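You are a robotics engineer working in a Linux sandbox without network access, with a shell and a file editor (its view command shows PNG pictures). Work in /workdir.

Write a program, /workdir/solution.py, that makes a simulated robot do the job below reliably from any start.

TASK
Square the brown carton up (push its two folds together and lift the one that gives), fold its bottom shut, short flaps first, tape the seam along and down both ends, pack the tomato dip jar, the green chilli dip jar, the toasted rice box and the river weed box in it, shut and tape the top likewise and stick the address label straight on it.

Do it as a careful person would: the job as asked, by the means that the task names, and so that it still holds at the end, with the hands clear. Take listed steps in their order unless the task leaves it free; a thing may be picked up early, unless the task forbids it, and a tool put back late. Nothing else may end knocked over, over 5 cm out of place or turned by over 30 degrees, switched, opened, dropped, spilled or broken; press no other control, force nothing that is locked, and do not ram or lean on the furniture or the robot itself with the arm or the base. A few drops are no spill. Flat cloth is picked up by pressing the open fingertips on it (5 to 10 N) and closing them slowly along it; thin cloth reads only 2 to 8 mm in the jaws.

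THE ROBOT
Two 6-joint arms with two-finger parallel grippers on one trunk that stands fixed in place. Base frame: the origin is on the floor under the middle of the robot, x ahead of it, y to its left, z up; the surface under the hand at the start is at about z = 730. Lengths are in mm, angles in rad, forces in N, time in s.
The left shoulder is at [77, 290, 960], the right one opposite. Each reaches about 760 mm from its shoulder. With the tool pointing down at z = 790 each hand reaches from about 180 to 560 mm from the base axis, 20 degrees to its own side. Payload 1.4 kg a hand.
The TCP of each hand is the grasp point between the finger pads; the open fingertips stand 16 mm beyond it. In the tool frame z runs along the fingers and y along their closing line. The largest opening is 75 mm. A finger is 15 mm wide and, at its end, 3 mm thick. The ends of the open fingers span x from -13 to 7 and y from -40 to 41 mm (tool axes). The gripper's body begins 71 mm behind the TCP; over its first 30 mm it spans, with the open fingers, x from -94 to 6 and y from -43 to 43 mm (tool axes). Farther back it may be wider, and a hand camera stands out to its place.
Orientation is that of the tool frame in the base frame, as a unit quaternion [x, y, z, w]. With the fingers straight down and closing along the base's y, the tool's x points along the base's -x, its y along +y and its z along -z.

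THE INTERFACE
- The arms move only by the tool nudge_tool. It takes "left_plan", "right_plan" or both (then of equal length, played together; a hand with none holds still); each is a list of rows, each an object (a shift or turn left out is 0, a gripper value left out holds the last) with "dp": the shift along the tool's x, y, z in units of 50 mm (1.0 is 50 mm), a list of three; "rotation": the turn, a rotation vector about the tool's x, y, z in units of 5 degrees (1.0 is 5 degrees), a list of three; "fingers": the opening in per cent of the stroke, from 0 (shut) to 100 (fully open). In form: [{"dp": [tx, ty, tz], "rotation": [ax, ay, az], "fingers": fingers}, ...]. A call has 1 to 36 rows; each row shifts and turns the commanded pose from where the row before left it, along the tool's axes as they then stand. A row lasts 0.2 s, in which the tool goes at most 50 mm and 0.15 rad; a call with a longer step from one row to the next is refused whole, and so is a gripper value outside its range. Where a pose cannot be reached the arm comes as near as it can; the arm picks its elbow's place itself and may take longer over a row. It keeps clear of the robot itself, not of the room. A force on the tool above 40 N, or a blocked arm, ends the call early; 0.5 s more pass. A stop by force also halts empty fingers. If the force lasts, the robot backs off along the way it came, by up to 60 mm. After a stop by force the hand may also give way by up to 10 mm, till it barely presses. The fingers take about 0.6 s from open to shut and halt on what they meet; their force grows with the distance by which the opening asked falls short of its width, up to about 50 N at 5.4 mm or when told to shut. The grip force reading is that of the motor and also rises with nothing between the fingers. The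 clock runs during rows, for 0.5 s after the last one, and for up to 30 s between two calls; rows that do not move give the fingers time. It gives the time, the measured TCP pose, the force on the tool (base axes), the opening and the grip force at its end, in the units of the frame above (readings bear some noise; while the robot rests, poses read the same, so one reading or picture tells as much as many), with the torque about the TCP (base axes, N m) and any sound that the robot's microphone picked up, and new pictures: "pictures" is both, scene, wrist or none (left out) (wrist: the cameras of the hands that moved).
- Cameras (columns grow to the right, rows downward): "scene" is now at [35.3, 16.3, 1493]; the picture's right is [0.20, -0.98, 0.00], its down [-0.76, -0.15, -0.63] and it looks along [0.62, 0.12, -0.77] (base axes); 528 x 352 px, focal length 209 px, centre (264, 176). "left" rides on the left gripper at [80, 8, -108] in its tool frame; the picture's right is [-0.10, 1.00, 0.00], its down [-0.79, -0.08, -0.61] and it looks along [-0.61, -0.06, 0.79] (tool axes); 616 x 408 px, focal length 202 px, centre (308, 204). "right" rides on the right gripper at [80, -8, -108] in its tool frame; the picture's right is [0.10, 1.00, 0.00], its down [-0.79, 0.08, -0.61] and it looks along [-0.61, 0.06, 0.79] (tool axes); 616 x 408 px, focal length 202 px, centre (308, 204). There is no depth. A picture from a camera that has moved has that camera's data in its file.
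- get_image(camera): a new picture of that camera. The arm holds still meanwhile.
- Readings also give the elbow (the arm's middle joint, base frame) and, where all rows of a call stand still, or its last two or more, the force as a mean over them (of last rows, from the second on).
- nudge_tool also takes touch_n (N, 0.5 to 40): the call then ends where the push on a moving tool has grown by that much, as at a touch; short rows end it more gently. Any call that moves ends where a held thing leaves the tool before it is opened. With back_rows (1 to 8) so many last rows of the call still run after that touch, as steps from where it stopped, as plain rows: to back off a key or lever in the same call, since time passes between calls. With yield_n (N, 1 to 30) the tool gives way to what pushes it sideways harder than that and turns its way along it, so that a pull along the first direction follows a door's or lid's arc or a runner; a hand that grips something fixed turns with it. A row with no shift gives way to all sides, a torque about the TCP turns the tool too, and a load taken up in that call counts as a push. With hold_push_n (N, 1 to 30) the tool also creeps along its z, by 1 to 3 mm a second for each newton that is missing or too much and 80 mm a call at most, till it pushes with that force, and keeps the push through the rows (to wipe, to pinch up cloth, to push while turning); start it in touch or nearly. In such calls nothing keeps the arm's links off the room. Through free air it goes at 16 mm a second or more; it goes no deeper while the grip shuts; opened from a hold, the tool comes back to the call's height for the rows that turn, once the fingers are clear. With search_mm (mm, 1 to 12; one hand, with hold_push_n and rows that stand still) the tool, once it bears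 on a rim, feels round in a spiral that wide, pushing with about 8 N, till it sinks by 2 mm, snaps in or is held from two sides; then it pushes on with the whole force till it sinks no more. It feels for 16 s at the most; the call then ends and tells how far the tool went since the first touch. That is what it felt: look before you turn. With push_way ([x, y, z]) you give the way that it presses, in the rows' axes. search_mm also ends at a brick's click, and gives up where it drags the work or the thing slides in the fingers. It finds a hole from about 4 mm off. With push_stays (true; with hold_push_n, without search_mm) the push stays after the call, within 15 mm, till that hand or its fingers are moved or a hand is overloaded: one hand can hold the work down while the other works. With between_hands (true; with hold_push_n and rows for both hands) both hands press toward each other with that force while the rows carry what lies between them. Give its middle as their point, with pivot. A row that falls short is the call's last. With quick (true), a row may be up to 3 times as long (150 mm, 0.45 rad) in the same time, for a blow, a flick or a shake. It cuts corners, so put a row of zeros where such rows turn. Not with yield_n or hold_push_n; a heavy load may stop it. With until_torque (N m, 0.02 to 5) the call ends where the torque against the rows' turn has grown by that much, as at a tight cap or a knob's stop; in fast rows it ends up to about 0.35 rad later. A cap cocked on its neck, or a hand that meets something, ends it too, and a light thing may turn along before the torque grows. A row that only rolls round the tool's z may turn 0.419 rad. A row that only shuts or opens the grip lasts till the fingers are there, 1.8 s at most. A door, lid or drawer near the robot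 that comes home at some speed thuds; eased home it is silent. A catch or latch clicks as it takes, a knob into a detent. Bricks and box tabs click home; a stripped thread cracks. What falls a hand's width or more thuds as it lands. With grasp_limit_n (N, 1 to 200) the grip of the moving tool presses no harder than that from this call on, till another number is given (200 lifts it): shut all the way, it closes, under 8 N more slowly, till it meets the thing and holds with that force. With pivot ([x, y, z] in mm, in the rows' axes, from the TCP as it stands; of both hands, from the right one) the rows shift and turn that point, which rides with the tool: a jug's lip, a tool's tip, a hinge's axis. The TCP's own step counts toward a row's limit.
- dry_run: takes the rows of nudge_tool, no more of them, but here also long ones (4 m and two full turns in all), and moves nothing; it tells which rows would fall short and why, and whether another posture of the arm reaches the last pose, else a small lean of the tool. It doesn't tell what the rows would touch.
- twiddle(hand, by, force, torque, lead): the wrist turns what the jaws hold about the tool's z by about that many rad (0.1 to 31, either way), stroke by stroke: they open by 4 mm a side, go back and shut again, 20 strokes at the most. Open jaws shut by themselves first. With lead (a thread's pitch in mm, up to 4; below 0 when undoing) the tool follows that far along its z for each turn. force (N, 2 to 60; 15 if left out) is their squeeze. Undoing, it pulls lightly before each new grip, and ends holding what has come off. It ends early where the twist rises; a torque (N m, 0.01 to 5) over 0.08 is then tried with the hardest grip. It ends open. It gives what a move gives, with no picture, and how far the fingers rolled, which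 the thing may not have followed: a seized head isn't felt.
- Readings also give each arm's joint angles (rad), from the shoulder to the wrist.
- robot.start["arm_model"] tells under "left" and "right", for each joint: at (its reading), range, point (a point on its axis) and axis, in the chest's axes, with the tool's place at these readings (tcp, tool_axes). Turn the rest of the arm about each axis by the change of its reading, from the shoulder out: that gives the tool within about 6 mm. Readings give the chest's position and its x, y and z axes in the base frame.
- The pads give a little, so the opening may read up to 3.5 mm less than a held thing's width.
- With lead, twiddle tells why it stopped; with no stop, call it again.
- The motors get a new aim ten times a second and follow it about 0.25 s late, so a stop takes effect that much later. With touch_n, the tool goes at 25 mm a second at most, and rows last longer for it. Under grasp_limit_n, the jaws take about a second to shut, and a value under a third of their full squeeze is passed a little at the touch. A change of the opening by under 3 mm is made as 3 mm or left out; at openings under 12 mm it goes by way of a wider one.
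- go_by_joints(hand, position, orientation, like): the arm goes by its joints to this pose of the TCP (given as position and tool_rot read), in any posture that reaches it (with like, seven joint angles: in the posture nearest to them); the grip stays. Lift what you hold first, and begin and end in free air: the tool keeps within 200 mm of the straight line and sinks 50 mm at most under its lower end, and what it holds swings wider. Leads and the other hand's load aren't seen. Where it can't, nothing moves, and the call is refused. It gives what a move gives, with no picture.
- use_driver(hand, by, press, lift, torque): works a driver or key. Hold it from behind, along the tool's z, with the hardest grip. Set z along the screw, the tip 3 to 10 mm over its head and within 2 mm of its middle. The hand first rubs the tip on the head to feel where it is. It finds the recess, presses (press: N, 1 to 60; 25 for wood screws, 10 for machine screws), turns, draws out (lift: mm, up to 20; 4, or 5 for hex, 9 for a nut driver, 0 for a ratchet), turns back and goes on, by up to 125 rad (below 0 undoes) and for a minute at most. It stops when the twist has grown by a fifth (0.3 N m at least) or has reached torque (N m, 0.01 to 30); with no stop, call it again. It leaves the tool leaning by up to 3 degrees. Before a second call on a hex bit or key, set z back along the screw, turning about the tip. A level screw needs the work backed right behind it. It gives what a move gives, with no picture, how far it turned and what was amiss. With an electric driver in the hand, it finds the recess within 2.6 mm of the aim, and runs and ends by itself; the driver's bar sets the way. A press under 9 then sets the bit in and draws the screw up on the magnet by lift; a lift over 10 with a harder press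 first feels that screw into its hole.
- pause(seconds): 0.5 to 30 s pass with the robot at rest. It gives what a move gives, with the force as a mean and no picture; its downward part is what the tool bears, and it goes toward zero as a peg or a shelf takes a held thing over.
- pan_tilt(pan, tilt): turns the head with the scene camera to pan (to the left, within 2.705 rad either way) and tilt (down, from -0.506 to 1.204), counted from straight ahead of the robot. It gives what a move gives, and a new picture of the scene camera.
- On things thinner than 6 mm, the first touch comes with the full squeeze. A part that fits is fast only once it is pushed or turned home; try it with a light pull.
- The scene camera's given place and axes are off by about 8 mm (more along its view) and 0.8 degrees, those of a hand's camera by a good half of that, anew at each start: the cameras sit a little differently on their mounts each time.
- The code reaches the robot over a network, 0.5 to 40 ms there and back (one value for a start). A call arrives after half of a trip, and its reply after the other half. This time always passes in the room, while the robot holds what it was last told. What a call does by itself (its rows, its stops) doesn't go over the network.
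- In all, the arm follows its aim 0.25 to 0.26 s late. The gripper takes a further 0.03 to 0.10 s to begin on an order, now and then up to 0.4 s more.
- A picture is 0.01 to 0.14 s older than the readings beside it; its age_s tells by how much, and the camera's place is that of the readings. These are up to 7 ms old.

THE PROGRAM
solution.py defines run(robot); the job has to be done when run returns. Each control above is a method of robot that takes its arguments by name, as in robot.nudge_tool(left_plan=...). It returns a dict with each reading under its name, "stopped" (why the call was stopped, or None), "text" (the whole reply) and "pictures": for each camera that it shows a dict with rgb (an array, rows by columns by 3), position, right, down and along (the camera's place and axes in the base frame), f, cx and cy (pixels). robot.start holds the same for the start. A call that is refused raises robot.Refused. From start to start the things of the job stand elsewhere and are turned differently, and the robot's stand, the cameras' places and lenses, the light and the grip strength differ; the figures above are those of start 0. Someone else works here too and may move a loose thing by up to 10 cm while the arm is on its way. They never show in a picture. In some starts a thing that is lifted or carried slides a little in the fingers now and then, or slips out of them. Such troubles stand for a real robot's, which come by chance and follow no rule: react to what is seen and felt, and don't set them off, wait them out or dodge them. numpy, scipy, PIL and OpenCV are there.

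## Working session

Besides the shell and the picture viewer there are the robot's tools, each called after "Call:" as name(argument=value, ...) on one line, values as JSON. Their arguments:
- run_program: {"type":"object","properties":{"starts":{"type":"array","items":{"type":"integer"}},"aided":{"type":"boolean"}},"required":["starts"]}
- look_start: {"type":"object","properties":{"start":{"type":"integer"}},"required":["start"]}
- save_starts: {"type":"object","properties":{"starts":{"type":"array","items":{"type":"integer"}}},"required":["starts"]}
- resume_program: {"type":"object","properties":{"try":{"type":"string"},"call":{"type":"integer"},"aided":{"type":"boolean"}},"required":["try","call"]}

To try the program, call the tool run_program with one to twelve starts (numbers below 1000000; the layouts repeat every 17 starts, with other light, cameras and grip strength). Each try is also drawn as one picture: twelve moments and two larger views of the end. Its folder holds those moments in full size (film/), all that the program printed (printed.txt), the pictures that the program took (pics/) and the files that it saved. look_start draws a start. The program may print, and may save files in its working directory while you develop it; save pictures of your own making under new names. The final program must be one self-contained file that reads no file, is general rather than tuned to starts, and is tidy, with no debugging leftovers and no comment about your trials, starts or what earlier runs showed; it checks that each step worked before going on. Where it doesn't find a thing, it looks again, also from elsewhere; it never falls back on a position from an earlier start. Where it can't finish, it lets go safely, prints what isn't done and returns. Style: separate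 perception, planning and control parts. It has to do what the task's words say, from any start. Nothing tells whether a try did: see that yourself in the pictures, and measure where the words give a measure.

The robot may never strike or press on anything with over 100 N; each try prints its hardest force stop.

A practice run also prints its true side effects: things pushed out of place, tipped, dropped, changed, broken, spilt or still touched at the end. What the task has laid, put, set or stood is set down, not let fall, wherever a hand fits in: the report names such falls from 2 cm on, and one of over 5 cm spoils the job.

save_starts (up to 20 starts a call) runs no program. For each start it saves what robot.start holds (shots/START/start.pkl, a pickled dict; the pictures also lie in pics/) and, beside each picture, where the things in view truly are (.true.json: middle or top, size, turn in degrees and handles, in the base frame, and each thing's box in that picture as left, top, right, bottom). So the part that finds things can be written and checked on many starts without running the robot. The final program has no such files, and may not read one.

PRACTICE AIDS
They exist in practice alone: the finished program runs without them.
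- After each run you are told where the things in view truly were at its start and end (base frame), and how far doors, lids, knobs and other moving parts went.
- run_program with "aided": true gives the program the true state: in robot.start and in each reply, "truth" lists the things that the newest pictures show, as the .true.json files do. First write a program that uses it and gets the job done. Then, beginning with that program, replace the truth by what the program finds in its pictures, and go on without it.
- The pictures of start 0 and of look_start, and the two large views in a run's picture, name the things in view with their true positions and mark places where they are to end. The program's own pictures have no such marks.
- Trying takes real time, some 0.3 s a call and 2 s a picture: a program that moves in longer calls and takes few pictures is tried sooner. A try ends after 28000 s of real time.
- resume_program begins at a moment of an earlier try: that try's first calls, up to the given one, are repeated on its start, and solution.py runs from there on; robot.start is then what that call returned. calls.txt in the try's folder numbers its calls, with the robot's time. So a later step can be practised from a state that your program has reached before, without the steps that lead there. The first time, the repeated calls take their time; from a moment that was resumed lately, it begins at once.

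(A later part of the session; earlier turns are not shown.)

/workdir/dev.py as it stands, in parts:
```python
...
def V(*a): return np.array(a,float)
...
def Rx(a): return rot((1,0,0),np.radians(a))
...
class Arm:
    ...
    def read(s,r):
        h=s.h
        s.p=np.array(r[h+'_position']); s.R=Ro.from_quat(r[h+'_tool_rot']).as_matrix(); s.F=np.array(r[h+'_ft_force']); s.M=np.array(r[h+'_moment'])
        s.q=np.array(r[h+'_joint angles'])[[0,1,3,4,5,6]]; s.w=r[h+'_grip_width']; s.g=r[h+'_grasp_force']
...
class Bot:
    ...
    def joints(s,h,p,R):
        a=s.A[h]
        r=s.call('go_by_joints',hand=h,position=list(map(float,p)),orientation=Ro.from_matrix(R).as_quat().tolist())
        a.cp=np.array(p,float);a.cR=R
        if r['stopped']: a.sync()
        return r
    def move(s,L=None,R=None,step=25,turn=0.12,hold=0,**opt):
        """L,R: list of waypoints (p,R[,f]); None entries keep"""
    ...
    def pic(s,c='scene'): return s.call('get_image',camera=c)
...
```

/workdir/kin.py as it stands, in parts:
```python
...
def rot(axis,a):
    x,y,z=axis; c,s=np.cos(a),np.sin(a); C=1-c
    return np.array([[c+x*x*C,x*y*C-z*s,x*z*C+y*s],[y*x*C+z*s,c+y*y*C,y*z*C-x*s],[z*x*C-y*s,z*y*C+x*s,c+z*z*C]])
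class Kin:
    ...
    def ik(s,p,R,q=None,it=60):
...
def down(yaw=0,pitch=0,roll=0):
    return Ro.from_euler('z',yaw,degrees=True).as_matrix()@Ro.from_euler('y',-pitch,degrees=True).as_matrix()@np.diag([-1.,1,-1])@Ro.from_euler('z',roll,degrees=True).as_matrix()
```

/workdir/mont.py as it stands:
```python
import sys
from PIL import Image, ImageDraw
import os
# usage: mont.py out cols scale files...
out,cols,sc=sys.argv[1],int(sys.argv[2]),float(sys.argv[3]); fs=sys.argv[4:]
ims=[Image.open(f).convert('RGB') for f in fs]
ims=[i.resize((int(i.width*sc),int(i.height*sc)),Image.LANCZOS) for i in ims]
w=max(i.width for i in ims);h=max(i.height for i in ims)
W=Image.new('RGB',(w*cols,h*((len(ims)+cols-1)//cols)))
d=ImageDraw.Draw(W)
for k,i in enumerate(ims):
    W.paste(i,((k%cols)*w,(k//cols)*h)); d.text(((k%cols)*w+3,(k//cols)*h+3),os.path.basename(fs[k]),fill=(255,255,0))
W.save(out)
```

Call:
run_program(starts=[5], aided=true)

```text
start 5: the program ran to its end; ended at 23 s after 18 calls; force stops 0; side effects: none; picture: runs/010_start5/film.png
truly, at the start (base frame, mm): brown carton middle [442.0, -131.0, 732.0], turned -83.0 degrees; tomato dip jar middle [474.0, 133.0, 763.0], turned -75.0 degrees; brown carton inside top [400.0, -136.0, 808.0], turned -83.0 degrees; green chilli dip jar middle [381.0, 132.0, 763.0], turned -157.0 degrees; toasted rice box middle [627.0, 25.0, 750.0], turned 73.0 degrees; river weed box middle [582.0, 121.0, 747.0], turned -123.0 degrees; address label middle [736.0, 132.0, 805.0], turned -97.0 degrees; brown carton left bottom flap middle [356.0, -112.0, 738.0], turned to 0.0 degrees (shut 90.0, open 0.0); brown carton front bottom flap middle [356.0, -142.0, 732.0], turned to 0.0 degrees (shut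 90.0, open 0.0); brown carton left wall middle [438.0, -101.0, 738.0], turned to 2.0 degrees (shut 90.0, open 0.0); brown carton back bottom flap middle [376.0, -291.0, 741.0], turned to 0.0 degrees (shut 90.0, open 0.0); black die middle [516.0, 440.0, 742.0], turned -90.0 degrees; brass die middle [516.0, 360.0, 742.0], turned -90.0 degrees; brown carton back wall middle [461.0, -280.0, 741.0], turned to 178.0 degrees (shut 90.0, open 0.0); brown carton left top flap middle [520.0, -91.0, 738.0], turned to 0.0 degrees (shut 90.0, open 0.0); brown carton front top flap middle [528.0, -120.0, 732.0], turned to 0.0 degrees (shut 90.0, open 0.0)
truly, at the end (base frame, mm): brown carton middle [454.0, -220.0, 750.0], turned -76.0 degrees; tomato dip jar middle [474.0, 133.0, 763.0], turned -75.0 degrees; brown carton inside top [414.0, -238.0, 826.0], turned -76.0 degrees; green chilli dip jar middle [381.0, 132.0, 763.0], turned -157.0 degrees; toasted rice box middle [627.0, 25.0, 750.0], turned 73.0 degrees; river weed box middle [582.0, 121.0, 747.0], turned -123.0 degrees; address label middle [736.0, 132.0, 805.0], turned -97.0 degrees; brown carton left wall middle [446.0, -192.0, 759.0], turned to 2.0 degrees (shut 90.0, open 0.0); brown carton front bottom flap middle [370.0, -242.0, 750.0], turned to -0.0 degrees (shut 90.0, open 0.0); brown carton left bottom flap middle [366.0, -212.0, 759.0], turned to 0.0 degrees (shut 90.0, open 0.0); brown carton left top flap middle [526.0, -172.0, 759.0], turned to 0.0 degrees (shut 90.0, open 0.0); brown carton back wall middle [491.0, -366.0, 745.0], turned to 178.0 degrees (shut 90.0, open 0.0); brown carton back bottom flap middle [407.0, -387.0, 745.0], turned to 0.3 degrees (shut 90.0, open 0.0); brown carton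 back top flap middle [574.0, -345.0, 745.0], turned to 0.0 degrees (shut 90.0, open 0.0); red tape gun middle [583.0, -494.0, 759.0], turned -14.0 degrees; label feeder middle [761.0, 128.0, 767.0], turned -97.0 degrees
truly, parts that move: brown carton left bottom flap turns from 90 (shut) to 0 (open) degrees: 0 at the start, 0 to 0 on the way, 0 at the end; brown carton front bottom flap turns from 90 (shut) to 0 (open) degrees: 0 at the start, 0 to 0 on the way, -0 at the end; brown carton left wall turns from 90 (shut) to 0 (open) degrees: 2 at the start, 2 to 2 on the way, 2 at the end; brown carton back bottom flap turns from 90 (shut) to 0 (open) degrees: 0 at the start, 0 to 0.3 on the way, 0.3 at the end; brown carton back wall turns from 90 (shut) to 0 (open) degrees: 178 at the start, 178 to 178 on the way, 178 at the end; brown carton left top flap turns from 90 (shut) to 0 (open) degrees: 0 at the start, 0 to 0 on the way, 0 at the end; brown carton front top flap turns from 90 (shut) to 0 (open) degrees: 0 at the start, 0 to 0 on the way, 0 at the end; brown carton back top flap turns from 90 (shut) to 0 (open) degrees: 0 at the start, 0 to 0 on the way, 0 at the end
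734] 
[11] 6 L p[429.2 -34.7 753.8] e[-3.5  7.1 -5.7] F[-1.1  2.2 -0.1] w0.0/42 R p[ 458.5 -352.8  784.6] e[ 0.5 -2.1 -0.4] F[-1.   1.4  0.1] w0.0/41
   C[443.0, -145.0, 735.0] yaw-82.0 tilt1 Bb=0 Bt=-0 Bw=178[464,-293,740] in[402.0, -152.0, 811.0] -82.0 Lb=0 Lt=0 Lw=2[439,-115,742] Rb=0 Rt=-0 Rw=2[468,-323,733] 
[12] 9 L p[430.6 -46.3 760.7] e[-4.   7.7 -8.1] F[-0.7  1.3  0.3] w0.0/42 R p[ 454.2 -338.2  789. ] e[ 0.1 -1.4  0. ] F[-3.7  1.   0.8] w0.0/41
   C[447.0, -157.0, 739.0] yaw-81.0 tilt3 Bb=0 Bt=-0 Bw=178[470,-305,741] in[406.0, -167.0, 816.0] -81.0 Lb=0 Lt=0 Lw=2[442,-127,747] Rb=0 Rt=0 Rw=2[475,-334,733] 
[13] 12 L p[433.1 -58.4 769.8] e[-2.8  7.6 -8.7] F[ 2.6 -0.2 -1.5] w0.0/42 R p[ 450.1 -325.6  791.4] e[-0.1 -2.3 -2. ] F[ 1.  -0.6  0. ] w0.0/41
   C[450.0, -169.0, 745.0] yaw-80.0 tilt4 Bb=0 Bt=0 Bw=178[477,-317,743] in[410.0, -182.0, 822.0] -80.0 Lb=0 Lt=0 Lw=2[445,-140,754] Rb=0 Rt=0 Rw=2[482,-346,735] 
[14] 15 L p[433.1 -70.1 778.3] e[ -3.5   7.6 -10.3] F[ 1.7  0.3 -1.5] w0.0/42 R p[ 446.4 -312.5  796.6] e[-0.  -2.3 -1.7] F[ 1.3  0.  -0.8] w0.0/41
   C[453.0, -181.0, 752.0] yaw-79.0 tilt6 Bb=0 Bt=0 Bw=178[482,-328,746] in[413.0, -196.0, 828.0] -79.0 Lb=0 Lt=0 Lw=2[447,-152,761] Rb=0 Rt=0 Rw=2[487,-357,736] 
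[15] 18 L p[433.1 -82.  786.6] e[ -3.6   7.1 -12.4] F[-1.4  3.1  0.1] w0.0/41 R p[ 442.1 -298.7  801.7] e[-0.6 -1.3 -1.8] F[-0.7  0.6 -0.6] w0.0/41
   C[455.0, -193.0, 758.0] yaw-78.0 tilt7 Bb=0 Bt=0 Bw=178[487,-339,749] Fb=-0 in[416.0, -211.0, 834.0] -78.0 Lb=0 Lt=0 Lw=2[449,-164,768] Rb=0 Rw=2[493,-368,738] 
[16] 21 L p[431.  -90.9 795. ] e[ -5.2   9.4 -14.8] F[ 0.8  1.6 -0.4] w0.0/42 R p[ 444.9 -288.4  804.4] e[ 5.7 -3.4 -4.7] F[ 2.3 -1.2 -0.7] w0.0/42
   C[454.0, -201.0, 764.0] yaw-77.0 tilt8 Bb=0 Bt=0 Bw=178[488,-347,751] Fb=-0 in[416.0, -222.0, 840.0] -77.0 Lb=0 Lt=0 Lw=2[448,-173,775] Rb=0 Rw=2[495,-375,740] 
[17] 24 L p[ 431.8 -101.3  805.9] e[ -3.2   9.8 -14.9] F[ 0.   0.5 -0.3] w0.0/41 R p[ 444.2 -276.4  807.2] e[ 8.3 -3.5 -7.8] F[-0.5 -0.5 -0.4] w0.0/42
   C[455.0, -212.0, 772.0] yaw-77.0 tilt10 Bb=0 Bt=0 Bw=178[490,-357,755] Fb=-0 in[417.0, -235.0, 848.0] -77.0 Lb=0 Lt=0 Lw=2[449,-184,784] Rb=0 Rw=2[497,-385,743] 
[18] 27 L p[ 432.3 -113.7  819. ] e[ -0.9   7.8 -13. ] F[ 0.4 -0.1 -1. ] w0.0/41 R p[ 447.  -266.3  809.8] e[ 14.2  -5.  -11.3] F[-1.   1.1 -0.5] w0.0/41
   C[454.0, -221.0, 758.0] yaw-76.0 tilt7 Bb=0 Bt=0 Bw=178[491,-366,748] Fb=-0 in[415.0, -240.0, 834.0] -76.0 Lb=0 Lt=0 Lw=2[447,-193,768] Rb=0 Rw=2[498,-395,738]
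```

```bash
cd /workdir; head -16 runs/010_start5/printed.txt | cut -c1-200; python3 mont.py pics/a.png 3 1 $(ls runs/010_start5/pics/*.png | grep -v 000_ | head -3)
```

```text
   !! unreachable right [ 475.2 -401.5  864.1] 52 [-0.35, 1.21, 0.46, 1.54, 1.14, -0.53]
   >> right hand out of reach, approached as far as the arm can: row 13 (row 13: joint 4 at its end (1 is at the shoulder); short by 18.0 mm and 0.035 rad)
   !! unreachable right [ 475.2 -401.5  843.1] 15 [-0.35, 1.19, 0.61, 1.54, 1.14, -0.53]
[2]  L p[428.7  -7.7 760.9] e[1.8 0.  2.8] F[-0.3 -0.4  0.8] w0.0/42 R p[ 466.7 -391.8  770.8] e[-8.5  9.7 11.7] F[-1.3  0.3  0.1] w0.0/41
   STOP stopped in row 7 (left hand): the force on the tool changed by as much as was asked; the commanded p
[3] touchL L p[427.4  -7.6 746.7] e[0. 0. 0.] F[-0.8 -0.3  0.4] w0.0/41 R p[ 467.  -391.3  771.6] e[-8.2 10.2 12.5] F[-0.1  0.2  0.8] w0.0/42
   STOP stopped in row 2 (right hand): the force on the tool changed by as much as was asked; the commanded 
[4] touchR L p[427.5  -7.5 746.7] e[0.1 0.1 0. ] F[ 0.6  0.1 -0.3] w0.0/40 R p[ 467.2 -391.4  771.4] e[0. 0. 0.] F[-0.2 -0.1  0.2] w0.0/41
[428.6 -16.5 733.5] [ 466.5 -384.4  757. ]
[6]  L p[427.1  -8.2 746.1] e[ 1.2 -0.2  3.7] F[-2.4  0.8  0.7] w0.0/41 R p[ 467.6 -389.9  779.9] e[ 0.8 -1.5  1.5] F[-3.7  0.8  0.7] w0.0/41
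[7]  L p[427.1  -9.1 746.3] e[0.9 1.8 4. ] F[-1.4  0.9  1.2] w0.0/41 R p[ 465.1 -388.1  776.3] e[-1.4 -2.7 -2.1] F[ 1.2 -0.2 -0.8] w0.0/42
[8]  L p[427.9 -11.2 746.1] e[1.3 2.7 3.8] F[-1.1  2.   0.5] w0.0/42 R p[ 463.7 -384.9  775.3] e[-2.4 -2.4 -3.1] F[ 4.3 -0.7 -0.9] w0.0/41
[9]  L p[426.4 -14.6 745.9] e[-0.6  2.2  3.7] F[-1.4  0.5  1.7] w0.0/41 R p[ 462.4 -381.4  775.7] e[-3.3 -1.9 -2.7] F[ 1.1 -1.3  1.5] w0.0/41
[10] 3 L p[429.8 -25.8 750.2] e[-0.3  3.6 -0.5] F[-0.4  0.4  0.8] w0.0/42 R p[ 460.9 -366.5  779.2] e[-1.  -1.6 -2.3] F[ 1.7 -0.4 -0.9] w0.0/41
   C[443.0, -136.0, 733.0] yaw-83.0 tilt1 Bb=0 Bt=0 Bw=178[462,-285,740] in[401.0, -142.0, 810.0] -83.0 Lb=0 Lt=0 Lw=2[439,-106,740] Rb=-0 Rt=-0 Rw=2[465,-315,734] 
[11] 6 L p[429.2 -34.7 753.8] e[-3.5  7.1 -5.7] F[-1.1  2.2 -0.1] w0.0/42 R p[ 458.5 -352.8  784.6] e[ 0.5 -2.1 -0.4] F[-1.   1.4  0.1] w0.0/41
```

View /workdir/pics/a.png

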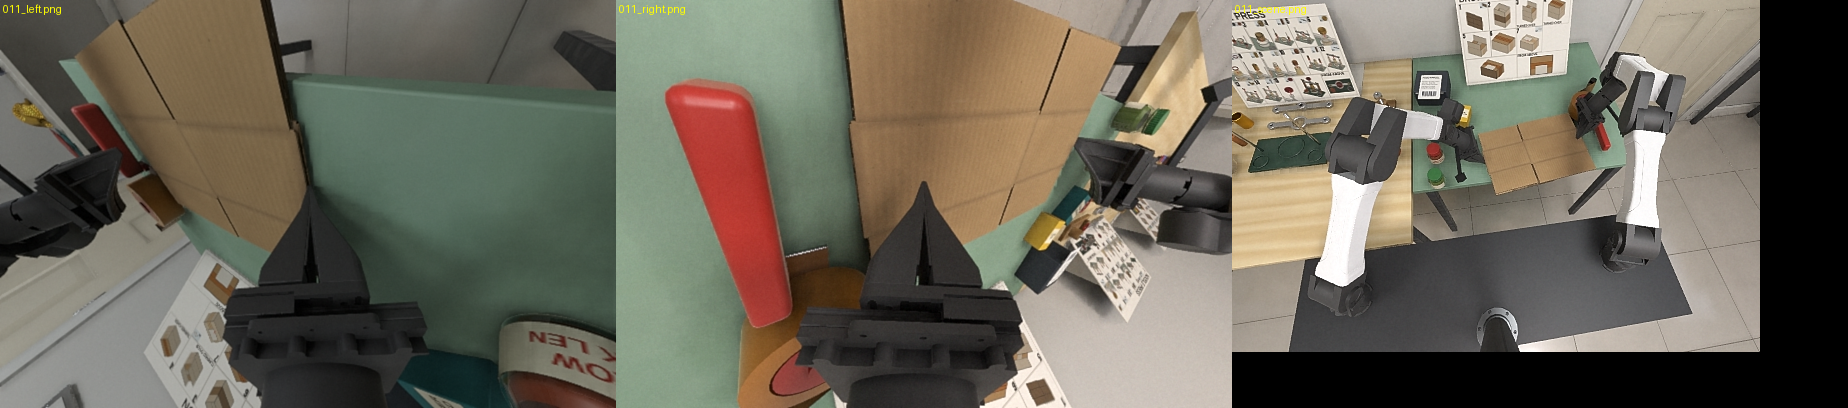

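```bash
cd /workdir; cat > x.py <<'E'
def main(b):
    RL=down(-75,75)
    b.joints('left',V(330,130,1000),RL)
    b.joints('right',V(370,-60,900),down(0,0)); b.pic('left')
    b.move(R=(None,None,0),hold=3); b.pic('left')
    b.move(R=(V(370,-40,900),down(90,0))); b.pic('left')
    b.move(R=(None,None,100),hold=3); b.pic('left')
    b.move(R=(V(370,-90,900),down(-80,0))); b.pic('left')
    b.move(R=(V(350,20,950),down(0,0))); b.pic('left')
E
cat kin.py dev.py x.py > solution.py
cat > view.py <<'E'
import numpy as np, cv2, pickle
def cam(p):
    return np.array(p['position'],float),np.array([p['right'],p['down'],p['along']],float),p['f'],p['cx'],p['cy']
def proj(p,X):
    c,R,f,cx,cy=cam(p); Y=(np.asarray(X,float)-c)@R.T
    return np.stack([Y[...,0]/Y[...,2]*f+cx,Y[...,1]/Y[...,2]*f+cy],-1)
def ray(p,u,v):
    c,R,f,cx,cy=cam(p); return c,np.array([(u-cx)/f,(v-cy)/f,1])@R
def onplane(p,u,v,z):
    c,d=ray(p,u,v); return c+d*(z-c[2])/d[2]
def rectify(p,o,ex,ey,xr,yr,sc=3,grid=10):
    xs=np.arange(xr[0],xr[1],1/sc); ys=np.arange(yr[0],yr[1],1/sc)
    X=np.asarray(o,float)+xs[None,:,None]*np.asarray(ex,float)+ys[:,None,None]*np.asarray(ey,float)
    uv=proj(p,X).astype(np.float32)-0.5
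    im=cv2.remap(np.ascontiguousarray(p['rgb'][...,::-1]),uv[...,0],uv[...,1],cv2.INTER_CUBIC)
    return im
def gridon(im,xr,yr,sc,g=20):
    ov=im.copy()
    for x in range(int(np.ceil(xr[0]/g))*g,int(xr[1]),g):
        u=int((x-xr[0])*sc); cv2.line(ov,(u,0),(u,im.shape[0]),(0,255,255) if x else (0,0,255),1); cv2.putText(im,str(x),(u+1,10),0,.35,(255,0,0))
    for y in range(int(np.ceil(yr[0]/g))*g,int(yr[1]),g):
        v=int((y-yr[0])*sc); cv2.line(ov,(0,v),(im.shape[1],v),(0,255,255) if y else (0,0,255),1); cv2.putText(im,str(y),(0,v-1),0,.35,(255,0,0))
    return cv2.addWeighted(ov,.3,im,.7,0)
E
```

```text
(no output)
```

Call:
run_program(starts=[5], aided=true)

```text
start 5: the program ran to its end; ended at 18 s after 13 calls; force stops 0; side effects: none; picture: runs/011_start5/film.png
truly, at the start (base frame, mm): brown carton middle [442.0, -131.0, 732.0], turned -83.0 degrees; tomato dip jar middle [474.0, 133.0, 763.0], turned -75.0 degrees; brown carton inside top [400.0, -136.0, 808.0], turned -83.0 degrees; green chilli dip jar middle [381.0, 132.0, 763.0], turned -157.0 degrees; toasted rice box middle [627.0, 25.0, 750.0], turned 73.0 degrees; river weed box middle [582.0, 121.0, 747.0], turned -123.0 degrees; address label middle [736.0, 132.0, 805.0], turned -97.0 degrees; brown carton left bottom flap middle [356.0, -112.0, 738.0], turned to 0.0 degrees (shut 90.0, open 0.0); brown carton front bottom flap middle [356.0, -142.0, 732.0], turned to 0.0 degrees (shut 90.0, open 0.0); brown carton left wall middle [438.0, -101.0, 738.0], turned to 2.0 degrees (shut 90.0, open 0.0); brown carton back bottom flap middle [376.0, -291.0, 741.0], turned to 0.0 degrees (shut 90.0, open 0.0); black die middle [516.0, 440.0, 742.0], turned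 -90.0 degrees; brass die middle [516.0, 360.0, 742.0], turned -90.0 degrees; brown carton back wall middle [461.0, -280.0, 741.0], turned to 178.0 degrees (shut 90.0, open 0.0); brown carton left top flap middle [520.0, -91.0, 738.0], turned to 0.0 degrees (shut 90.0, open 0.0); brown carton front top flap middle [528.0, -120.0, 732.0], turned to 0.0 degrees (shut 90.0, open 0.0)
truly, at the end (base frame, mm): brown carton middle [442.0, -131.0, 732.0], turned -83.0 degrees; tomato dip jar middle [474.0, 133.0, 763.0], turned -75.0 degrees; brown carton inside top [400.0, -136.0, 808.0], turned -83.0 degrees; green chilli dip jar middle [381.0, 132.0, 763.0], turned -157.0 degrees; toasted rice box middle [627.0, 25.0, 750.0], turned 73.0 degrees; river weed box middle [582.0, 121.0, 747.0], turned -123.0 degrees; address label middle [736.0, 132.0, 805.0], turned -97.0 degrees; brown carton left bottom flap middle [356.0, -112.0, 738.0], turned to 0.0 degrees (shut 90.0, open 0.0); brown carton left wall middle [438.0, -101.0, 738.0], turned to 2.0 degrees (shut 90.0, open 0.0); brown carton front bottom flap middle [356.0, -142.0, 732.0], turned to 0.0 degrees (shut 90.0, open 0.0); brown carton left top flap middle [520.0, -91.0, 738.0], turned to 0.0 degrees (shut 90.0, open 0.0); brown carton front top flap middle [528.0, -120.0, 732.0], turned to 0.0 degrees (shut 90.0, open 0.0); copper die middle [516.0, 280.0, 742.0], turned -90.0 degrees; brown carton back bottom flap middle [376.0, -291.0, 741.0], turned to 0.0 degrees (shut 90.0, open 0.0); brown carton back wall middle [461.0, -280.0, 741.0], turned to 178.0 degrees (shut 90.0, open 0.0); brass die middle [516.0, 360.0, 742.0], turned -90.0 degrees
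truly, parts that move: brown carton left bottom flap turns from 90 (shut) to 0 (open) degrees: 0 at the start, 0 to 0 on the way, 0 at the end; brown carton front bottom flap turns from 90 (shut) to 0 (open) degrees: 0 at the start, 0 to 0 on the way, 0 at the end; brown carton left wall turns from 90 (shut) to 0 (open) degrees: 2 at the start, 2 to 2 on the way, 2 at the end; brown carton back bottom flap turns from 90 (shut) to 0 (open) degrees: 0 at the start, 0 to 0 on the way, 0 at the end; brown carton back wall turns from 90 (shut) to 0 (open) degrees: 178 at the start, 178 to 178 on the way, 178 at the end; brown carton left top flap turns from 90 (shut) to 0 (open) degrees: 0 at the start, 0 to 0 on the way, 0 at the end; brown carton front top flap turns from 90 (shut) to 0 (open) degrees: 0 at the start, 0 to 0 on the way, 0 at the end; brown carton back top flap turns from 90 (shut) to 0 (open) degrees: 0 at the start, 0 to 0 on the way, 0 at the end
```

```bash
cd /workdir; d=$(ls -d runs/* | tail -1); python3 - $d <<'E'
import sys
from view import *
log=pickle.load(open(sys.argv[1]+'/log.pkl','rb'))[1:]
ims=[]
for i,ax in ((0,0),(2,1),(3,1)):
    r=log[i]; p=r['pictures']['left']; P,R=r['pr']
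    xr=(-130,130);yr=(-280,40)
    im=rectify(p,P,R[:,ax],R[:,2],xr,yr,2.4); im=(255*(im/255.)**.6).astype(np.uint8)
    ims.append(gridon(im,xr,yr,2.4))
cv2.imwrite('pics/a.png',np.hstack(ims))
E
```

```text
(no output)
```

View /workdir/pics/a.png

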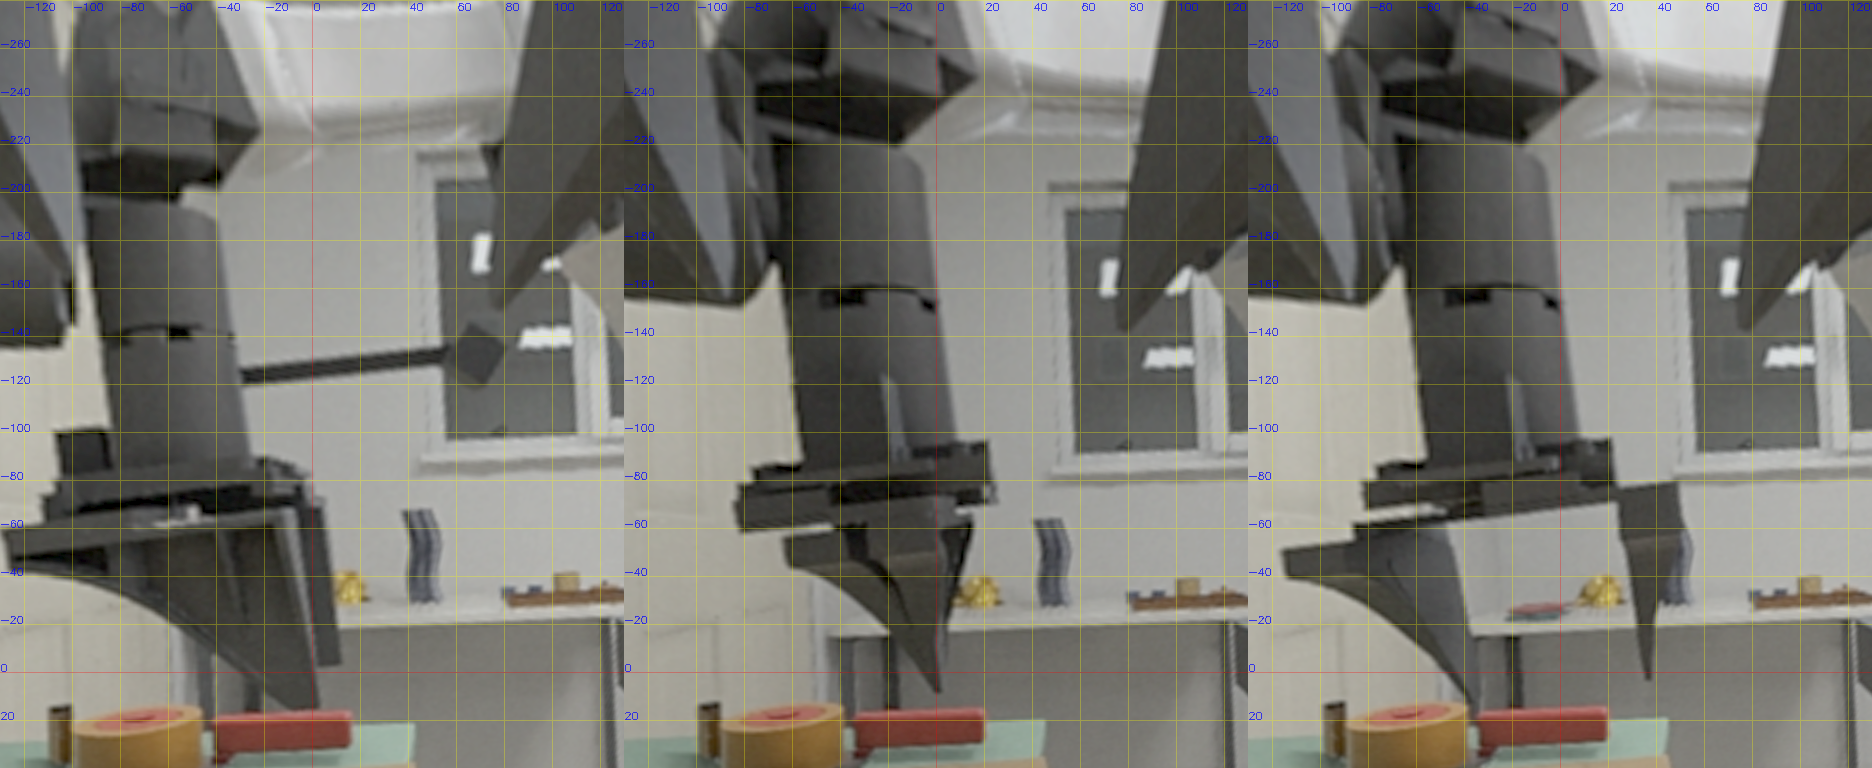

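```bash
cd /workdir
cat > x.py <<'E'
def main(b):
    rng=np.random.default_rng(1)
    T=b.T; c=V(*T['brown carton left wall']['centre'])*.42+.58*V(*T['brown carton back wall']['centre'])
    b.joints('left',V(250,420,980),down())
    for h in ('right','left'):
        a=b.A[h]; n=0; poses=[]
        while len(poses)<26:
            R=Rx(rng.uniform(-35,35))@down(rng.uniform(-80,80),rng.uniform(-10,65),rng.uniform(-40,40))
            p=V(rng.uniform(230,600),rng.uniform(-450,200),rng.uniform(850,1000))
            q,e=a.K.ik(p,R)
            if e>.5 or (np.minimum(q-a.K.lim[:,0],a.K.lim[:,1]-q)<.1).any() or q[2]<.4: continue
            cam=p+R@V(80,0,-108); d=R.T@(c-cam); z=d@V(-.61,0,.79); x=d[1]/z*202; y=d@V(-.79,0,-.61)/z*202
            if z<150 or z>420 or abs(x)>150 or not -130<y<-50 or cam[2]<870: continue
            poses.append((q,p,R))
        q=a.q
        while poses:
            i=int(np.argmin([np.abs(t[0]-q).max() for t in poses])); q,p,R=poses.pop(i)
            try: b.joints(h,p,R)
            except b.r.Refused as e: print('refused'); continue
            b.move(**{h[0].upper():(None,None,0)},hold=1,pictures='wrist')
        b.joints(h,V(250,-480 if h=='right' else 420,950),down())
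        b.pic('scene')
E
cat kin.py dev.py x.py > solution.py
```

```text
(no output)
```

Call:
run_program(starts=[5,11,13], aided=true)

```text
start 5: the program ran to its end; ended at 114 s after 109 calls; force stops 0; side effects: none; picture: runs/012_start5/film.png
truly, at the start (base frame, mm): brown carton middle [442.0, -131.0, 732.0], turned -83.0 degrees; tomato dip jar middle [474.0, 133.0, 763.0], turned -75.0 degrees; brown carton inside top [400.0, -136.0, 808.0], turned -83.0 degrees; green chilli dip jar middle [381.0, 132.0, 763.0], turned -157.0 degrees; toasted rice box middle [627.0, 25.0, 750.0], turned 73.0 degrees; river weed box middle [582.0, 121.0, 747.0], turned -123.0 degrees; address label middle [736.0, 132.0, 805.0], turned -97.0 degrees; brown carton left bottom flap middle [356.0, -112.0, 738.0], turned to 0.0 degrees (shut 90.0, open 0.0); brown carton front bottom flap middle [356.0, -142.0, 732.0], turned to 0.0 degrees (shut 90.0, open 0.0); brown carton left wall middle [438.0, -101.0, 738.0], turned to 2.0 degrees (shut 90.0, open 0.0); brown carton back bottom flap middle [376.0, -291.0, 741.0], turned to 0.0 degrees (shut 90.0, open 0.0); black die middle [516.0, 440.0, 742.0], turned -90.0 degrees; brass die middle [516.0, 360.0, 742.0], turned -90.0 degrees; brown carton back wall middle [461.0, -280.0, 741.0], turned to 178.0 degrees (shut 90.0, open 0.0); brown carton left top flap middle [520.0, -91.0, 738.0], turned to 0.0 degrees (shut 90.0, open 0.0); brown carton front top flap middle [528.0, -120.0, 732.0], turned to 0.0 degrees (shut 90.0, open 0.0)
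truly, at the end (base frame, mm): brown carton middle [442.0, -131.0, 732.0], turned -83.0 degrees; tomato dip jar middle [474.0, 133.0, 763.0], turned -75.0 degrees; brown carton inside top [400.0, -136.0, 808.0], turned -83.0 degrees; green chilli dip jar middle [381.0, 132.0, 763.0], turned -157.0 degrees; toasted rice box middle [627.0, 25.0, 750.0], turned 73.0 degrees; river weed box middle [582.0, 121.0, 747.0], turned -123.0 degrees; address label middle [736.0, 132.0, 805.0], turned -97.0 degrees; brown carton back bottom flap middle [376.0, -291.0, 741.0], turned to 0.0 degrees (shut 90.0, open 0.0); black die middle [516.0, 440.0, 742.0], turned -90.0 degrees; brass die middle [516.0, 360.0, 742.0], turned -90.0 degrees; brown carton back wall middle [461.0, -280.0, 741.0], turned to 178.0 degrees (shut 90.0, open 0.0); copper die middle [516.0, 280.0, 742.0], turned -90.0 degrees; red tape gun middle [566.0, -437.0, 759.0], turned -1.0 degrees; brown carton front bottom flap middle [356.0, -142.0, 732.0], turned to 0.0 degrees (shut 90.0, open 0.0); brown carton back top flap middle [547.0, -269.0, 741.0], turned to 0.0 degrees (shut 90.0, open 0.0); wing nut middle [611.0, 440.0, 740.0], turned -90.0 degrees
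truly, parts that move: brown carton left bottom flap turns from 90 (shut) to 0 (open) degrees: 0 at the start, 0 to 0 on the way, 0 at the end; brown carton front bottom flap turns from 90 (shut) to 0 (open) degrees: 0 at the start, 0 to 0 on the way, 0 at the end; brown carton left wall turns from 90 (shut) to 0 (open) degrees: 2 at the start, 2 to 2 on the way, 2 at the end; brown carton back bottom flap turns from 90 (shut) to 0 (open) degrees: 0 at the start, 0 to 0 on the way, 0 at the end; brown carton back wall turns from 90 (shut) to 0 (open) degrees: 178 at the start, 178 to 178 on the way, 178 at the end; brown carton left top flap turns from 90 (shut) to 0 (open) degrees: 0 at the start, 0 to 0 on the way, 0 at the end; brown carton front top flap turns from 90 (shut) to 0 (open) degrees: 0 at the start, 0 to 0 on the way, 0 at the end; brown carton back top flap turns from 90 (shut) to 0 (open) degrees: 0 at the start, 0 to 0 on the way, 0 at the end

start 11: the program ran to its end; ended at 109 s after 108 calls; force stops 0; side effects: none; picture: runs/012_start11/film.png
truly, at the start (base frame, mm): brown carton middle [400.0, -66.0, 732.0], turned -88.0 degrees; tomato dip jar middle [496.0, 73.0, 763.0], turned 179.0 degrees; brown carton inside top [358.0, -68.0, 808.0], turned -88.0 degrees; green chilli dip jar middle [398.0, 101.0, 763.0], turned 28.0 degrees; toasted rice box middle [643.0, -155.0, 750.0], turned -161.0 degrees; river weed box middle [568.0, 162.0, 747.0], turned 66.0 degrees; address label middle [669.0, 131.0, 805.0], turned -85.0 degrees; brown carton back bottom flap middle [319.0, -219.0, 741.0], turned to 0.0 degrees (shut 90.0, open 0.0); brown carton front bottom flap middle [314.0, -69.0, 732.0], turned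 to 0.0 degrees (shut 90.0, open 0.0); brown carton left bottom flap middle [316.0, -39.0, 738.0], turned to 0.0 degrees (shut 90.0, open 0.0); brown carton back wall middle [405.0, -216.0, 741.0], turned to 178.0 degrees (shut 90.0, open 0.0); brown carton left wall middle [399.0, -36.0, 738.0], turned to 2.0 degrees (shut 90.0, open 0.0); brown carton back top flap middle [492.0, -213.0, 741.0], turned to 0.0 degrees (shut 90.0, open 0.0); black die middle [466.0, 440.0, 742.0], turned -90.0 degrees; brown carton front top flap middle [486.0, -63.0, 732.0], turned to 0.0 degrees (shut 90.0, open 0.0); brown carton left top flap middle [481.0, -33.0, 738.0], turned to 0.0 degrees (shut 90.0, open 0.0)
truly, at the end (base frame, mm): tomato dip jar middle [496.0, 73.0, 763.0], turned 179.0 degrees; brown carton inside top [358.0, -68.0, 808.0], turned -88.0 degrees; green chilli dip jar middle [398.0, 101.0, 763.0], turned 28.0 degrees; toasted rice box middle [643.0, -155.0, 750.0], turned -161.0 degrees; river weed box middle [568.0, 162.0, 747.0], turned 66.0 degrees; address label middle [669.0, 131.0, 805.0], turned -85.0 degrees; black die middle [466.0, 440.0, 742.0], turned -90.0 degrees; brass die middle [466.0, 360.0, 742.0], turned -90.0 degrees; brown carton right bottom flap middle [324.0, -249.0, 734.0], turned to -0.0 degrees (shut 90.0, open 0.0); copper die middle [466.0, 280.0, 742.0], turned -90.0 degrees; brown carton back bottom flap middle [319.0, -219.0, 741.0], turned to 0.0 degrees (shut 90.0, open 0.0); brown carton right wall middle [406.0, -246.0, 734.0], turned to 2.0 degrees (shut 90.0, open 0.0); red tape gun middle [527.0, -437.0, 759.0], turned -5.0 degrees; brown carton back wall middle [405.0, -216.0, 741.0], turned to 178.0 degrees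 (shut 90.0, open 0.0); wing nut middle [561.0, 440.0, 740.0], turned -90.0 degrees; wing nut middle [561.0, 365.0, 740.0], turned -90.0 degrees
truly, parts that move: brown carton back bottom flap turns from 90 (shut) to 0 (open) degrees: 0 at the start, 0 to 0 on the way, 0 at the end; brown carton front bottom flap turns from 90 (shut) to 0 (open) degrees: 0 at the start, 0 to 0 on the way, 0 at the end; brown carton left bottom flap turns from 90 (shut) to 0 (open) degrees: 0 at the start, 0 to 0 on the way, 0 at the end; brown carton back wall turns from 90 (shut) to 0 (open) degrees: 178 at the start, 178 to 178 on the way, 178 at the end; brown carton left wall turns from 90 (shut) to 0 (open) degrees: 2 at the start, 2 to 2 on the way, 2 at the end; brown carton back top flap turns from 90 (shut) to 0 (open) degrees: 0 at the start, 0 to 0 on the way, 0 at the end; brown carton front top flap turns from 90 (shut) to 0 (open) degrees: 0 at the start, 0 to 0 on the way, 0 at the end; brown carton left top flap turns from 90 (shut) to 0 (open) degrees: 0 at the start, 0 to 0 on the way, 0 at the end
refused

start 13: the program ran to its end; ended at 117 s after 109 calls; force stops 0; side effects: none; picture: runs/012_start13/film.png
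truly, at the start (base frame, mm): tomato dip jar middle [510.0, 81.0, 763.0], turned -78.0 degrees; brown carton inside top [530.0, -128.0, 808.0], turned -127.0 degrees; green chilli dip jar middle [425.0, 62.0, 763.0], turned -164.0 degrees; toasted rice box middle [575.0, 175.0, 750.0], turned -55.0 degrees; river weed box middle [416.0, 166.0, 747.0], turned -154.0 degrees; address label middle [732.0, 130.0, 805.0], turned -88.0 degrees; brown carton back bottom flap middle [405.0, -222.0, 741.0], turned to 0.0 degrees (shut 90.0, open 0.0); brown carton right bottom flap middle [390.0, -248.0, 734.0], turned to -0.0 degrees (shut 90.0, open 0.0); copper die middle [516.0, 280.0, 742.0], turned -90.0 degrees; brown carton front bottom flap middle [494.0, -101.0, 732.0], turned to 0.0 degrees (shut 90.0, open 0.0); brown carton left bottom flap middle [516.0, -79.0, 738.0], turned to 0.0 degrees (shut 90.0, open 0.0); brown carton back wall middle [474.0, -273.0, 741.0], turned to 178.0 degrees (shut 90.0, open 0.0); brass die middle [516.0, 360.0, 742.0], turned -90.0 degrees; brown carton left wall middle [582.0, -129.0, 738.0], turned to 2.0 degrees (shut 90.0, open 0.0); hand wheel middle [611.0, 280.0, 737.0], turned -90.0 degrees; black die middle [516.0, 440.0, 742.0], turned -90.0 degrees
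truly, at the end (base frame, mm): brown carton middle [564.0, -153.0, 732.0], turned -127.0 degrees; tomato dip jar middle [510.0, 81.0, 763.0], turned -78.0 degrees; brown carton inside top [530.0, -128.0, 808.0], turned -127.0 degrees; green chilli dip jar middle [425.0, 62.0, 763.0], turned -164.0 degrees; toasted rice box middle [575.0, 175.0, 750.0], turned -55.0 degrees; river weed box middle [416.0, 166.0, 747.0], turned -154.0 degrees; address label middle [732.0, 130.0, 805.0], turned -88.0 degrees; black die middle [516.0, 440.0, 742.0], turned -90.0 degrees; brass die middle [516.0, 360.0, 742.0], turned -90.0 degrees; brown carton right bottom flap middle [390.0, -248.0, 734.0], turned to -0.0 degrees (shut 90.0, open 0.0); brown carton right wall middle [456.0, -298.0, 734.0], turned to 2.0 degrees (shut 90.0, open 0.0); copper die middle [516.0, 280.0, 742.0], turned -90.0 degrees; brown carton back bottom flap middle [405.0, -222.0, 741.0], turned to 0.0 degrees (shut 90.0, open 0.0); brown carton back wall middle [474.0, -273.0, 741.0], turned to 178.0 degrees (shut 90.0, open 0.0); brown carton back top flap middle [544.0, -325.0, 741.0], turned to 0.0 degrees (shut 90.0, open 0.0); wing nut middle [611.0, 440.0, 740.0], turned -90.0 degrees
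truly, parts that move: brown carton back bottom flap turns from 90 (shut) to 0 (open) degrees: 0 at the start, 0 to 0 on the way, 0 at the end; brown carton right bottom flap turns from 90 (shut) to 0 (open) degrees: -0 at the start, -0 to -0 on the way, -0 at the end; brown carton front bottom flap turns from 90 (shut) to 0 (open) degrees: 0 at the start, 0 to 0 on the way, 0 at the end; brown carton left bottom flap turns from 90 (shut) to 0 (open) degrees: 0 at the start, 0 to 0 on the way, 0 at the end; brown carton back wall turns from 90 (shut) to 0 (open) degrees: 178 at the start, 178 to 178 on the way, 178 at the end; brown carton left wall turns from 90 (shut) to 0 (open) degrees: 2 at the start, 2 to 2 on the way, 2 at the end; brown carton back top flap turns from 90 (shut) to 0 (open) degrees: 0 at the start, 0 to 0 on the way, 0 at the end; brown carton front top flap turns from 90 (shut) to 0 (open) degrees: 0 at the start, 0 to 0 on the way, 0 at the end
```

```bash
cd /workdir; cat > cal1.py <<'E'
import sys,pickle,numpy as np,cv2
from scipy.ndimage import map_coordinates
from scipy.spatial.transform import Rotation as Ro
from view import *
from kin import *
np.set_printoptions(precision=2,suppress=True,linewidth=200)
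def truepose(log):
    T={}
    for r in log:
        for t in r.get('truth',[]): T[t['name']]=t
    m={'':(0,0),' back wall':(150,0),' left wall':(-30,0),' right wall':(180,0)}
    for w,x,y in (('back',150,86),('front',0,86),('left',-30,82.3),('right',180,82.3)):
        m[f' {w} top flap']=(x,y); m[f' {w} bottom flap']=(x,-y)
    A=np.array([v for k,v in m.items() if 'brown carton'+k in T]); B=np.array([T['brown carton'+k]['centre'][:2] for k in m if 'brown carton'+k in T])
    a=A-A.mean(0);b=B-B.mean(0); th=np.arctan2((a[:,0]*b[:,1]-a[:,1]*b[:,0]).sum(),(a*b).sum())
    R=rot((0,0,1),th); return np.r_[B.mean(0)-R[:2,:2]@A.mean(0),730],R
def segs(g=3.5,L=123.5):
    S=[]
    for s in (1,-1):
        S+=[((-105+g,s*52,7),(-105+g,s*116,7),(-1,0,0),0),((255-g,s*52,12.4),(255-g,s*119,12.4),(1,0,0),1),
            ((52,s*L,12.4),(247,s*L,12.4),(0,s,0),2),((-97,s*L,3.5),(38,s*L,3.5),(0,s,0),3)]
    S+=[((-105,-40,7),(-105,40,7),(-1,0,0),4),((255,-44,12.4),(255,44,12.4),(1,0,0),5)]
    P=[];T=[];N=[];I=[]
    for a,b,n,k in S:
        a=np.array(a,float);b=np.array(b,float);m=int(np.linalg.norm(b-a)/4)
        for t in np.linspace(0,1,m): P.append(a+(b-a)*t);T.append((b-a)/np.linalg.norm(b-a));N.append(n);I.append(k)
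    return np.array(P),np.array(T),np.array(N,float),np.array(I)
def fit(p,P,T,N,I,draw=None):
    rgb=p['rgb'].astype(np.float32); ch=cv2.GaussianBlur(rgb[...,0]*1.0-.5*rgb[...,2]-.5*rgb[...,1],(0,0),.7)
    dark=cv2.morphologyEx((rgb.max(2)<75).astype(np.uint8),cv2.MORPH_OPEN,np.ones((7,7))); dark=cv2.dilate(dark,np.ones((9,9)))
    c0,R0,f,cx,cy=cam(p); R0=Ro.from_matrix(R0).as_matrix(); x=np.zeros(6)
    def pr(x,X):
        Y=(X-c0-x[:3])@(R0@Ro.from_rotvec(x[3:]).as_matrix().T).T; return Y[:,:2]/Y[:,2:]*f+(cx,cy),Y[:,2]
    for rng in (40,30,20,12,8,5,4,3,3):
        uv,z=pr(x,P); t=pr(x,P+T)[0]-uv; t/=np.linalg.norm(t,axis=1)[:,None]; n=np.c_[t[:,1],-t[:,0]]
        n*=np.sign(((pr(x,P+N)[0]-uv)*n).sum(1))[:,None]
        s=np.arange(-rng-1,rng+1.01,.5); Q=uv[:,None]+s[None,:,None]*n[:,None]-.5
        pf=map_coordinates(ch,[Q[...,1],Q[...,0]],order=1,cval=np.nan); gr=np.nan_to_num(pf[:,:-4]-pf[:,4:]); s=s[2:-2]
        gr*=map_coordinates(dark,[Q[:,2:-2,1],Q[:,2:-2,0]],order=0)==0
        k=gr.argmax(1); i=np.arange(len(k)); k=np.clip(k,1,len(s)-2); a,b,c=gr[i,k-1],gr[i,k],gr[i,k+1]
        d=s[k]+.25*np.clip((a-c)/np.minimum(a-2*b+c,-1e-6),-2,2)
        ok=(b>14)&(z>30)&((I!=3)|((c0-P)*N).sum(1).__gt__(-60)|(rng>5))
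        tg=uv+d[:,None]*n
        for _ in range(5):
            r=((pr(x,P)[0]-tg)*n).sum(1); J=np.stack([((pr(x+e,P)[0]-tg)*n).sum(1)-r for e in np.diag([.1]*3+[1e-3]*3)],1)/([.1]*3+[1e-3]*3)
            w=ok/(1+(r/max(.5,rng/5))**2); W=np.diag(1/np.array([15]*3+[.06]*3)**2)*(30 if rng>10 else .3)
            H=J.T@(J*w[:,None])+W; x=x-np.linalg.solve(H,J.T@(w*r)+W@x)
    inl=ok&(abs(r)<1); sd=np.sqrt(np.diag(np.linalg.inv(H)))
    if draw is not None:
        im=p['rgb'][...,::-1].copy()
        for u,o in zip(pr(x,P)[0],inl):
            if abs(u).max()<2000: cv2.circle(im,(int(u[0]),int(u[1])),1,(0,255,0) if o else (0,0,255),-1)
        draw.append(im)
    res={k:np.median(r[ok&(I==k)]*z[ok&(I==k)]/f) if (ok&(I==k)).sum()>5 else np.nan for k in range(6)}
    return x,inl.sum(),ok.sum(),sd,res
if __name__=='__main__':
  out={}
  for run in sys.argv[1:]:
    log=pickle.load(open(f'runs/{run}/log.pkl','rb')); o,R=truepose(log)
    P,T,N,I=segs(); P=P@R.T+o;T=T@R.T;N=N@R.T; D=[];rows=[];RS=[]
    for r in log:
        for h,p in r['pictures'].items():
            x,ni,no,sd,res=fit(p,P,T,N,I,D if h!='scene' else None); RS.append(list(res.values()))
            rows.append(dict(h=h,x=x,ni=ni,no=no,sd=sd,cam=cam(p),q=r['ql' if h=='left' else 'qr'],pose=r['pl' if h=='left' else 'pr']))
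            if run==sys.argv[1] and len(rows)%3==0 or h=='scene': print(h,x[:3],np.degrees(x[3:]),ni,no,sd[:3].max().round(1),np.degrees(sd[3:].max()).round(2))
    print(np.nanmedian(RS,0)); out[run]=rows
    cv2.imwrite('pics/a.png',np.vstack([np.hstack(D[i:i+15:5]) for i in (2,30)]))
  pickle.dump(out,open('cal1.pkl','wb'))
E
python3 cal1.py 012_start5 012_start11 012_start13
```

```text
scene [ 8.6   5.03 -8.11] [-0.44  0.07  0.6 ] 152 153 21.0 1.61
left [-2.1  -6.92  3.54] [-0.77  0.1  -2.74] 85 85 21.6 0.89
right [ 5.77 -5.99 -0.42] [0.54 4.72 1.55] 149 150 4.2 0.57
right [  5.78 -13.64  -4.69] [-2.78  4.88  1.74] 171 172 2.9 0.42
right [  8.06 -15.02   4.15] [-2.59  5.14  1.45] 168 173 2.2 0.35
right [ 9.44 -0.4   3.54] [2.25 3.85 1.34] 143 143 2.7 0.41
right [  5.07  -5.34 -12.21] [-2.32  4.48  1.67] 139 140 3.1 0.42
right [ 7.63 -6.14 -0.41] [-0.32  4.69  1.88] 130 132 1.9 0.32
right [ 5.69  9.28 -7.25] [2.47 3.09 1.06] 114 114 5.5 0.37
right [  4.87 -14.23  -2.88] [-2.42  4.9   1.77] 187 187 2.2 0.35
scene [11.04  5.68 -6.31] [-0.41  0.23  0.46] 230 233 9.2 0.65
left [-5.38  3.83 -4.04] [ 1.9  -1.34 -1.94] 88 92 4.0 0.48
left [-1.84  6.64 -7.37] [ 2.21 -0.97 -2.5 ] 118 121 4.9 0.44
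left [-4.69  4.13 -4.87] [ 2.19  0.14 -2.6 ] 105 108 3.6 0.44
left [-2.64  3.97 -6.49] [ 0.61 -2.31 -2.16] 71 75 13.3 1.39
left [ 2.31  8.38 -4.01] [ 2.51 -1.01 -2.71] 101 104 3.6 0.56
left [-5.92  0.27  1.36] [ 1.78 -1.29 -2.22] 119 124 4.7 0.42
left [-7.85  0.99 -7.76] [ 2.57  0.21 -2.54] 129 130 3.5 0.43
left [-4.81  5.17 -3.63] [ 2.32  0.4  -2.24] 126 126 3.6 0.46
scene [11.31  6.79 -6.67] [-0.48  0.25  0.44] 231 234 9.1 0.64
[ 0.03 -0.09 -0.03  0.21 -0.    0.2 ]
scene [  7.47   0.19 -14.23] [-1.08 -0.12  0.61] 166 169 14.8 1.15
scene [ 10.69  -4.37 -10.88] [-0.71  0.13  0.54] 233 235 10.0 0.69
scene [ 10.74  -3.29 -11.3 ] [-0.77  0.13  0.51] 235 235 10.0 0.69
[-0.07 -0.1  -0.03  0.26  0.1   0.24]
scene [ 16.84  -9.17 -19.49] [0.68 1.67 0.17] 200 202 8.5 0.68
scene [ 12.28 -10.28 -21.76] [0.73 1.35 0.25] 235 235 7.3 0.59
scene [ 12.87  -9.6  -21.37] [0.7  1.39 0.24] 235 235 7.3 0.59
[-0.18  0.08 -0.03  0.03  0.27 -0.03]
```

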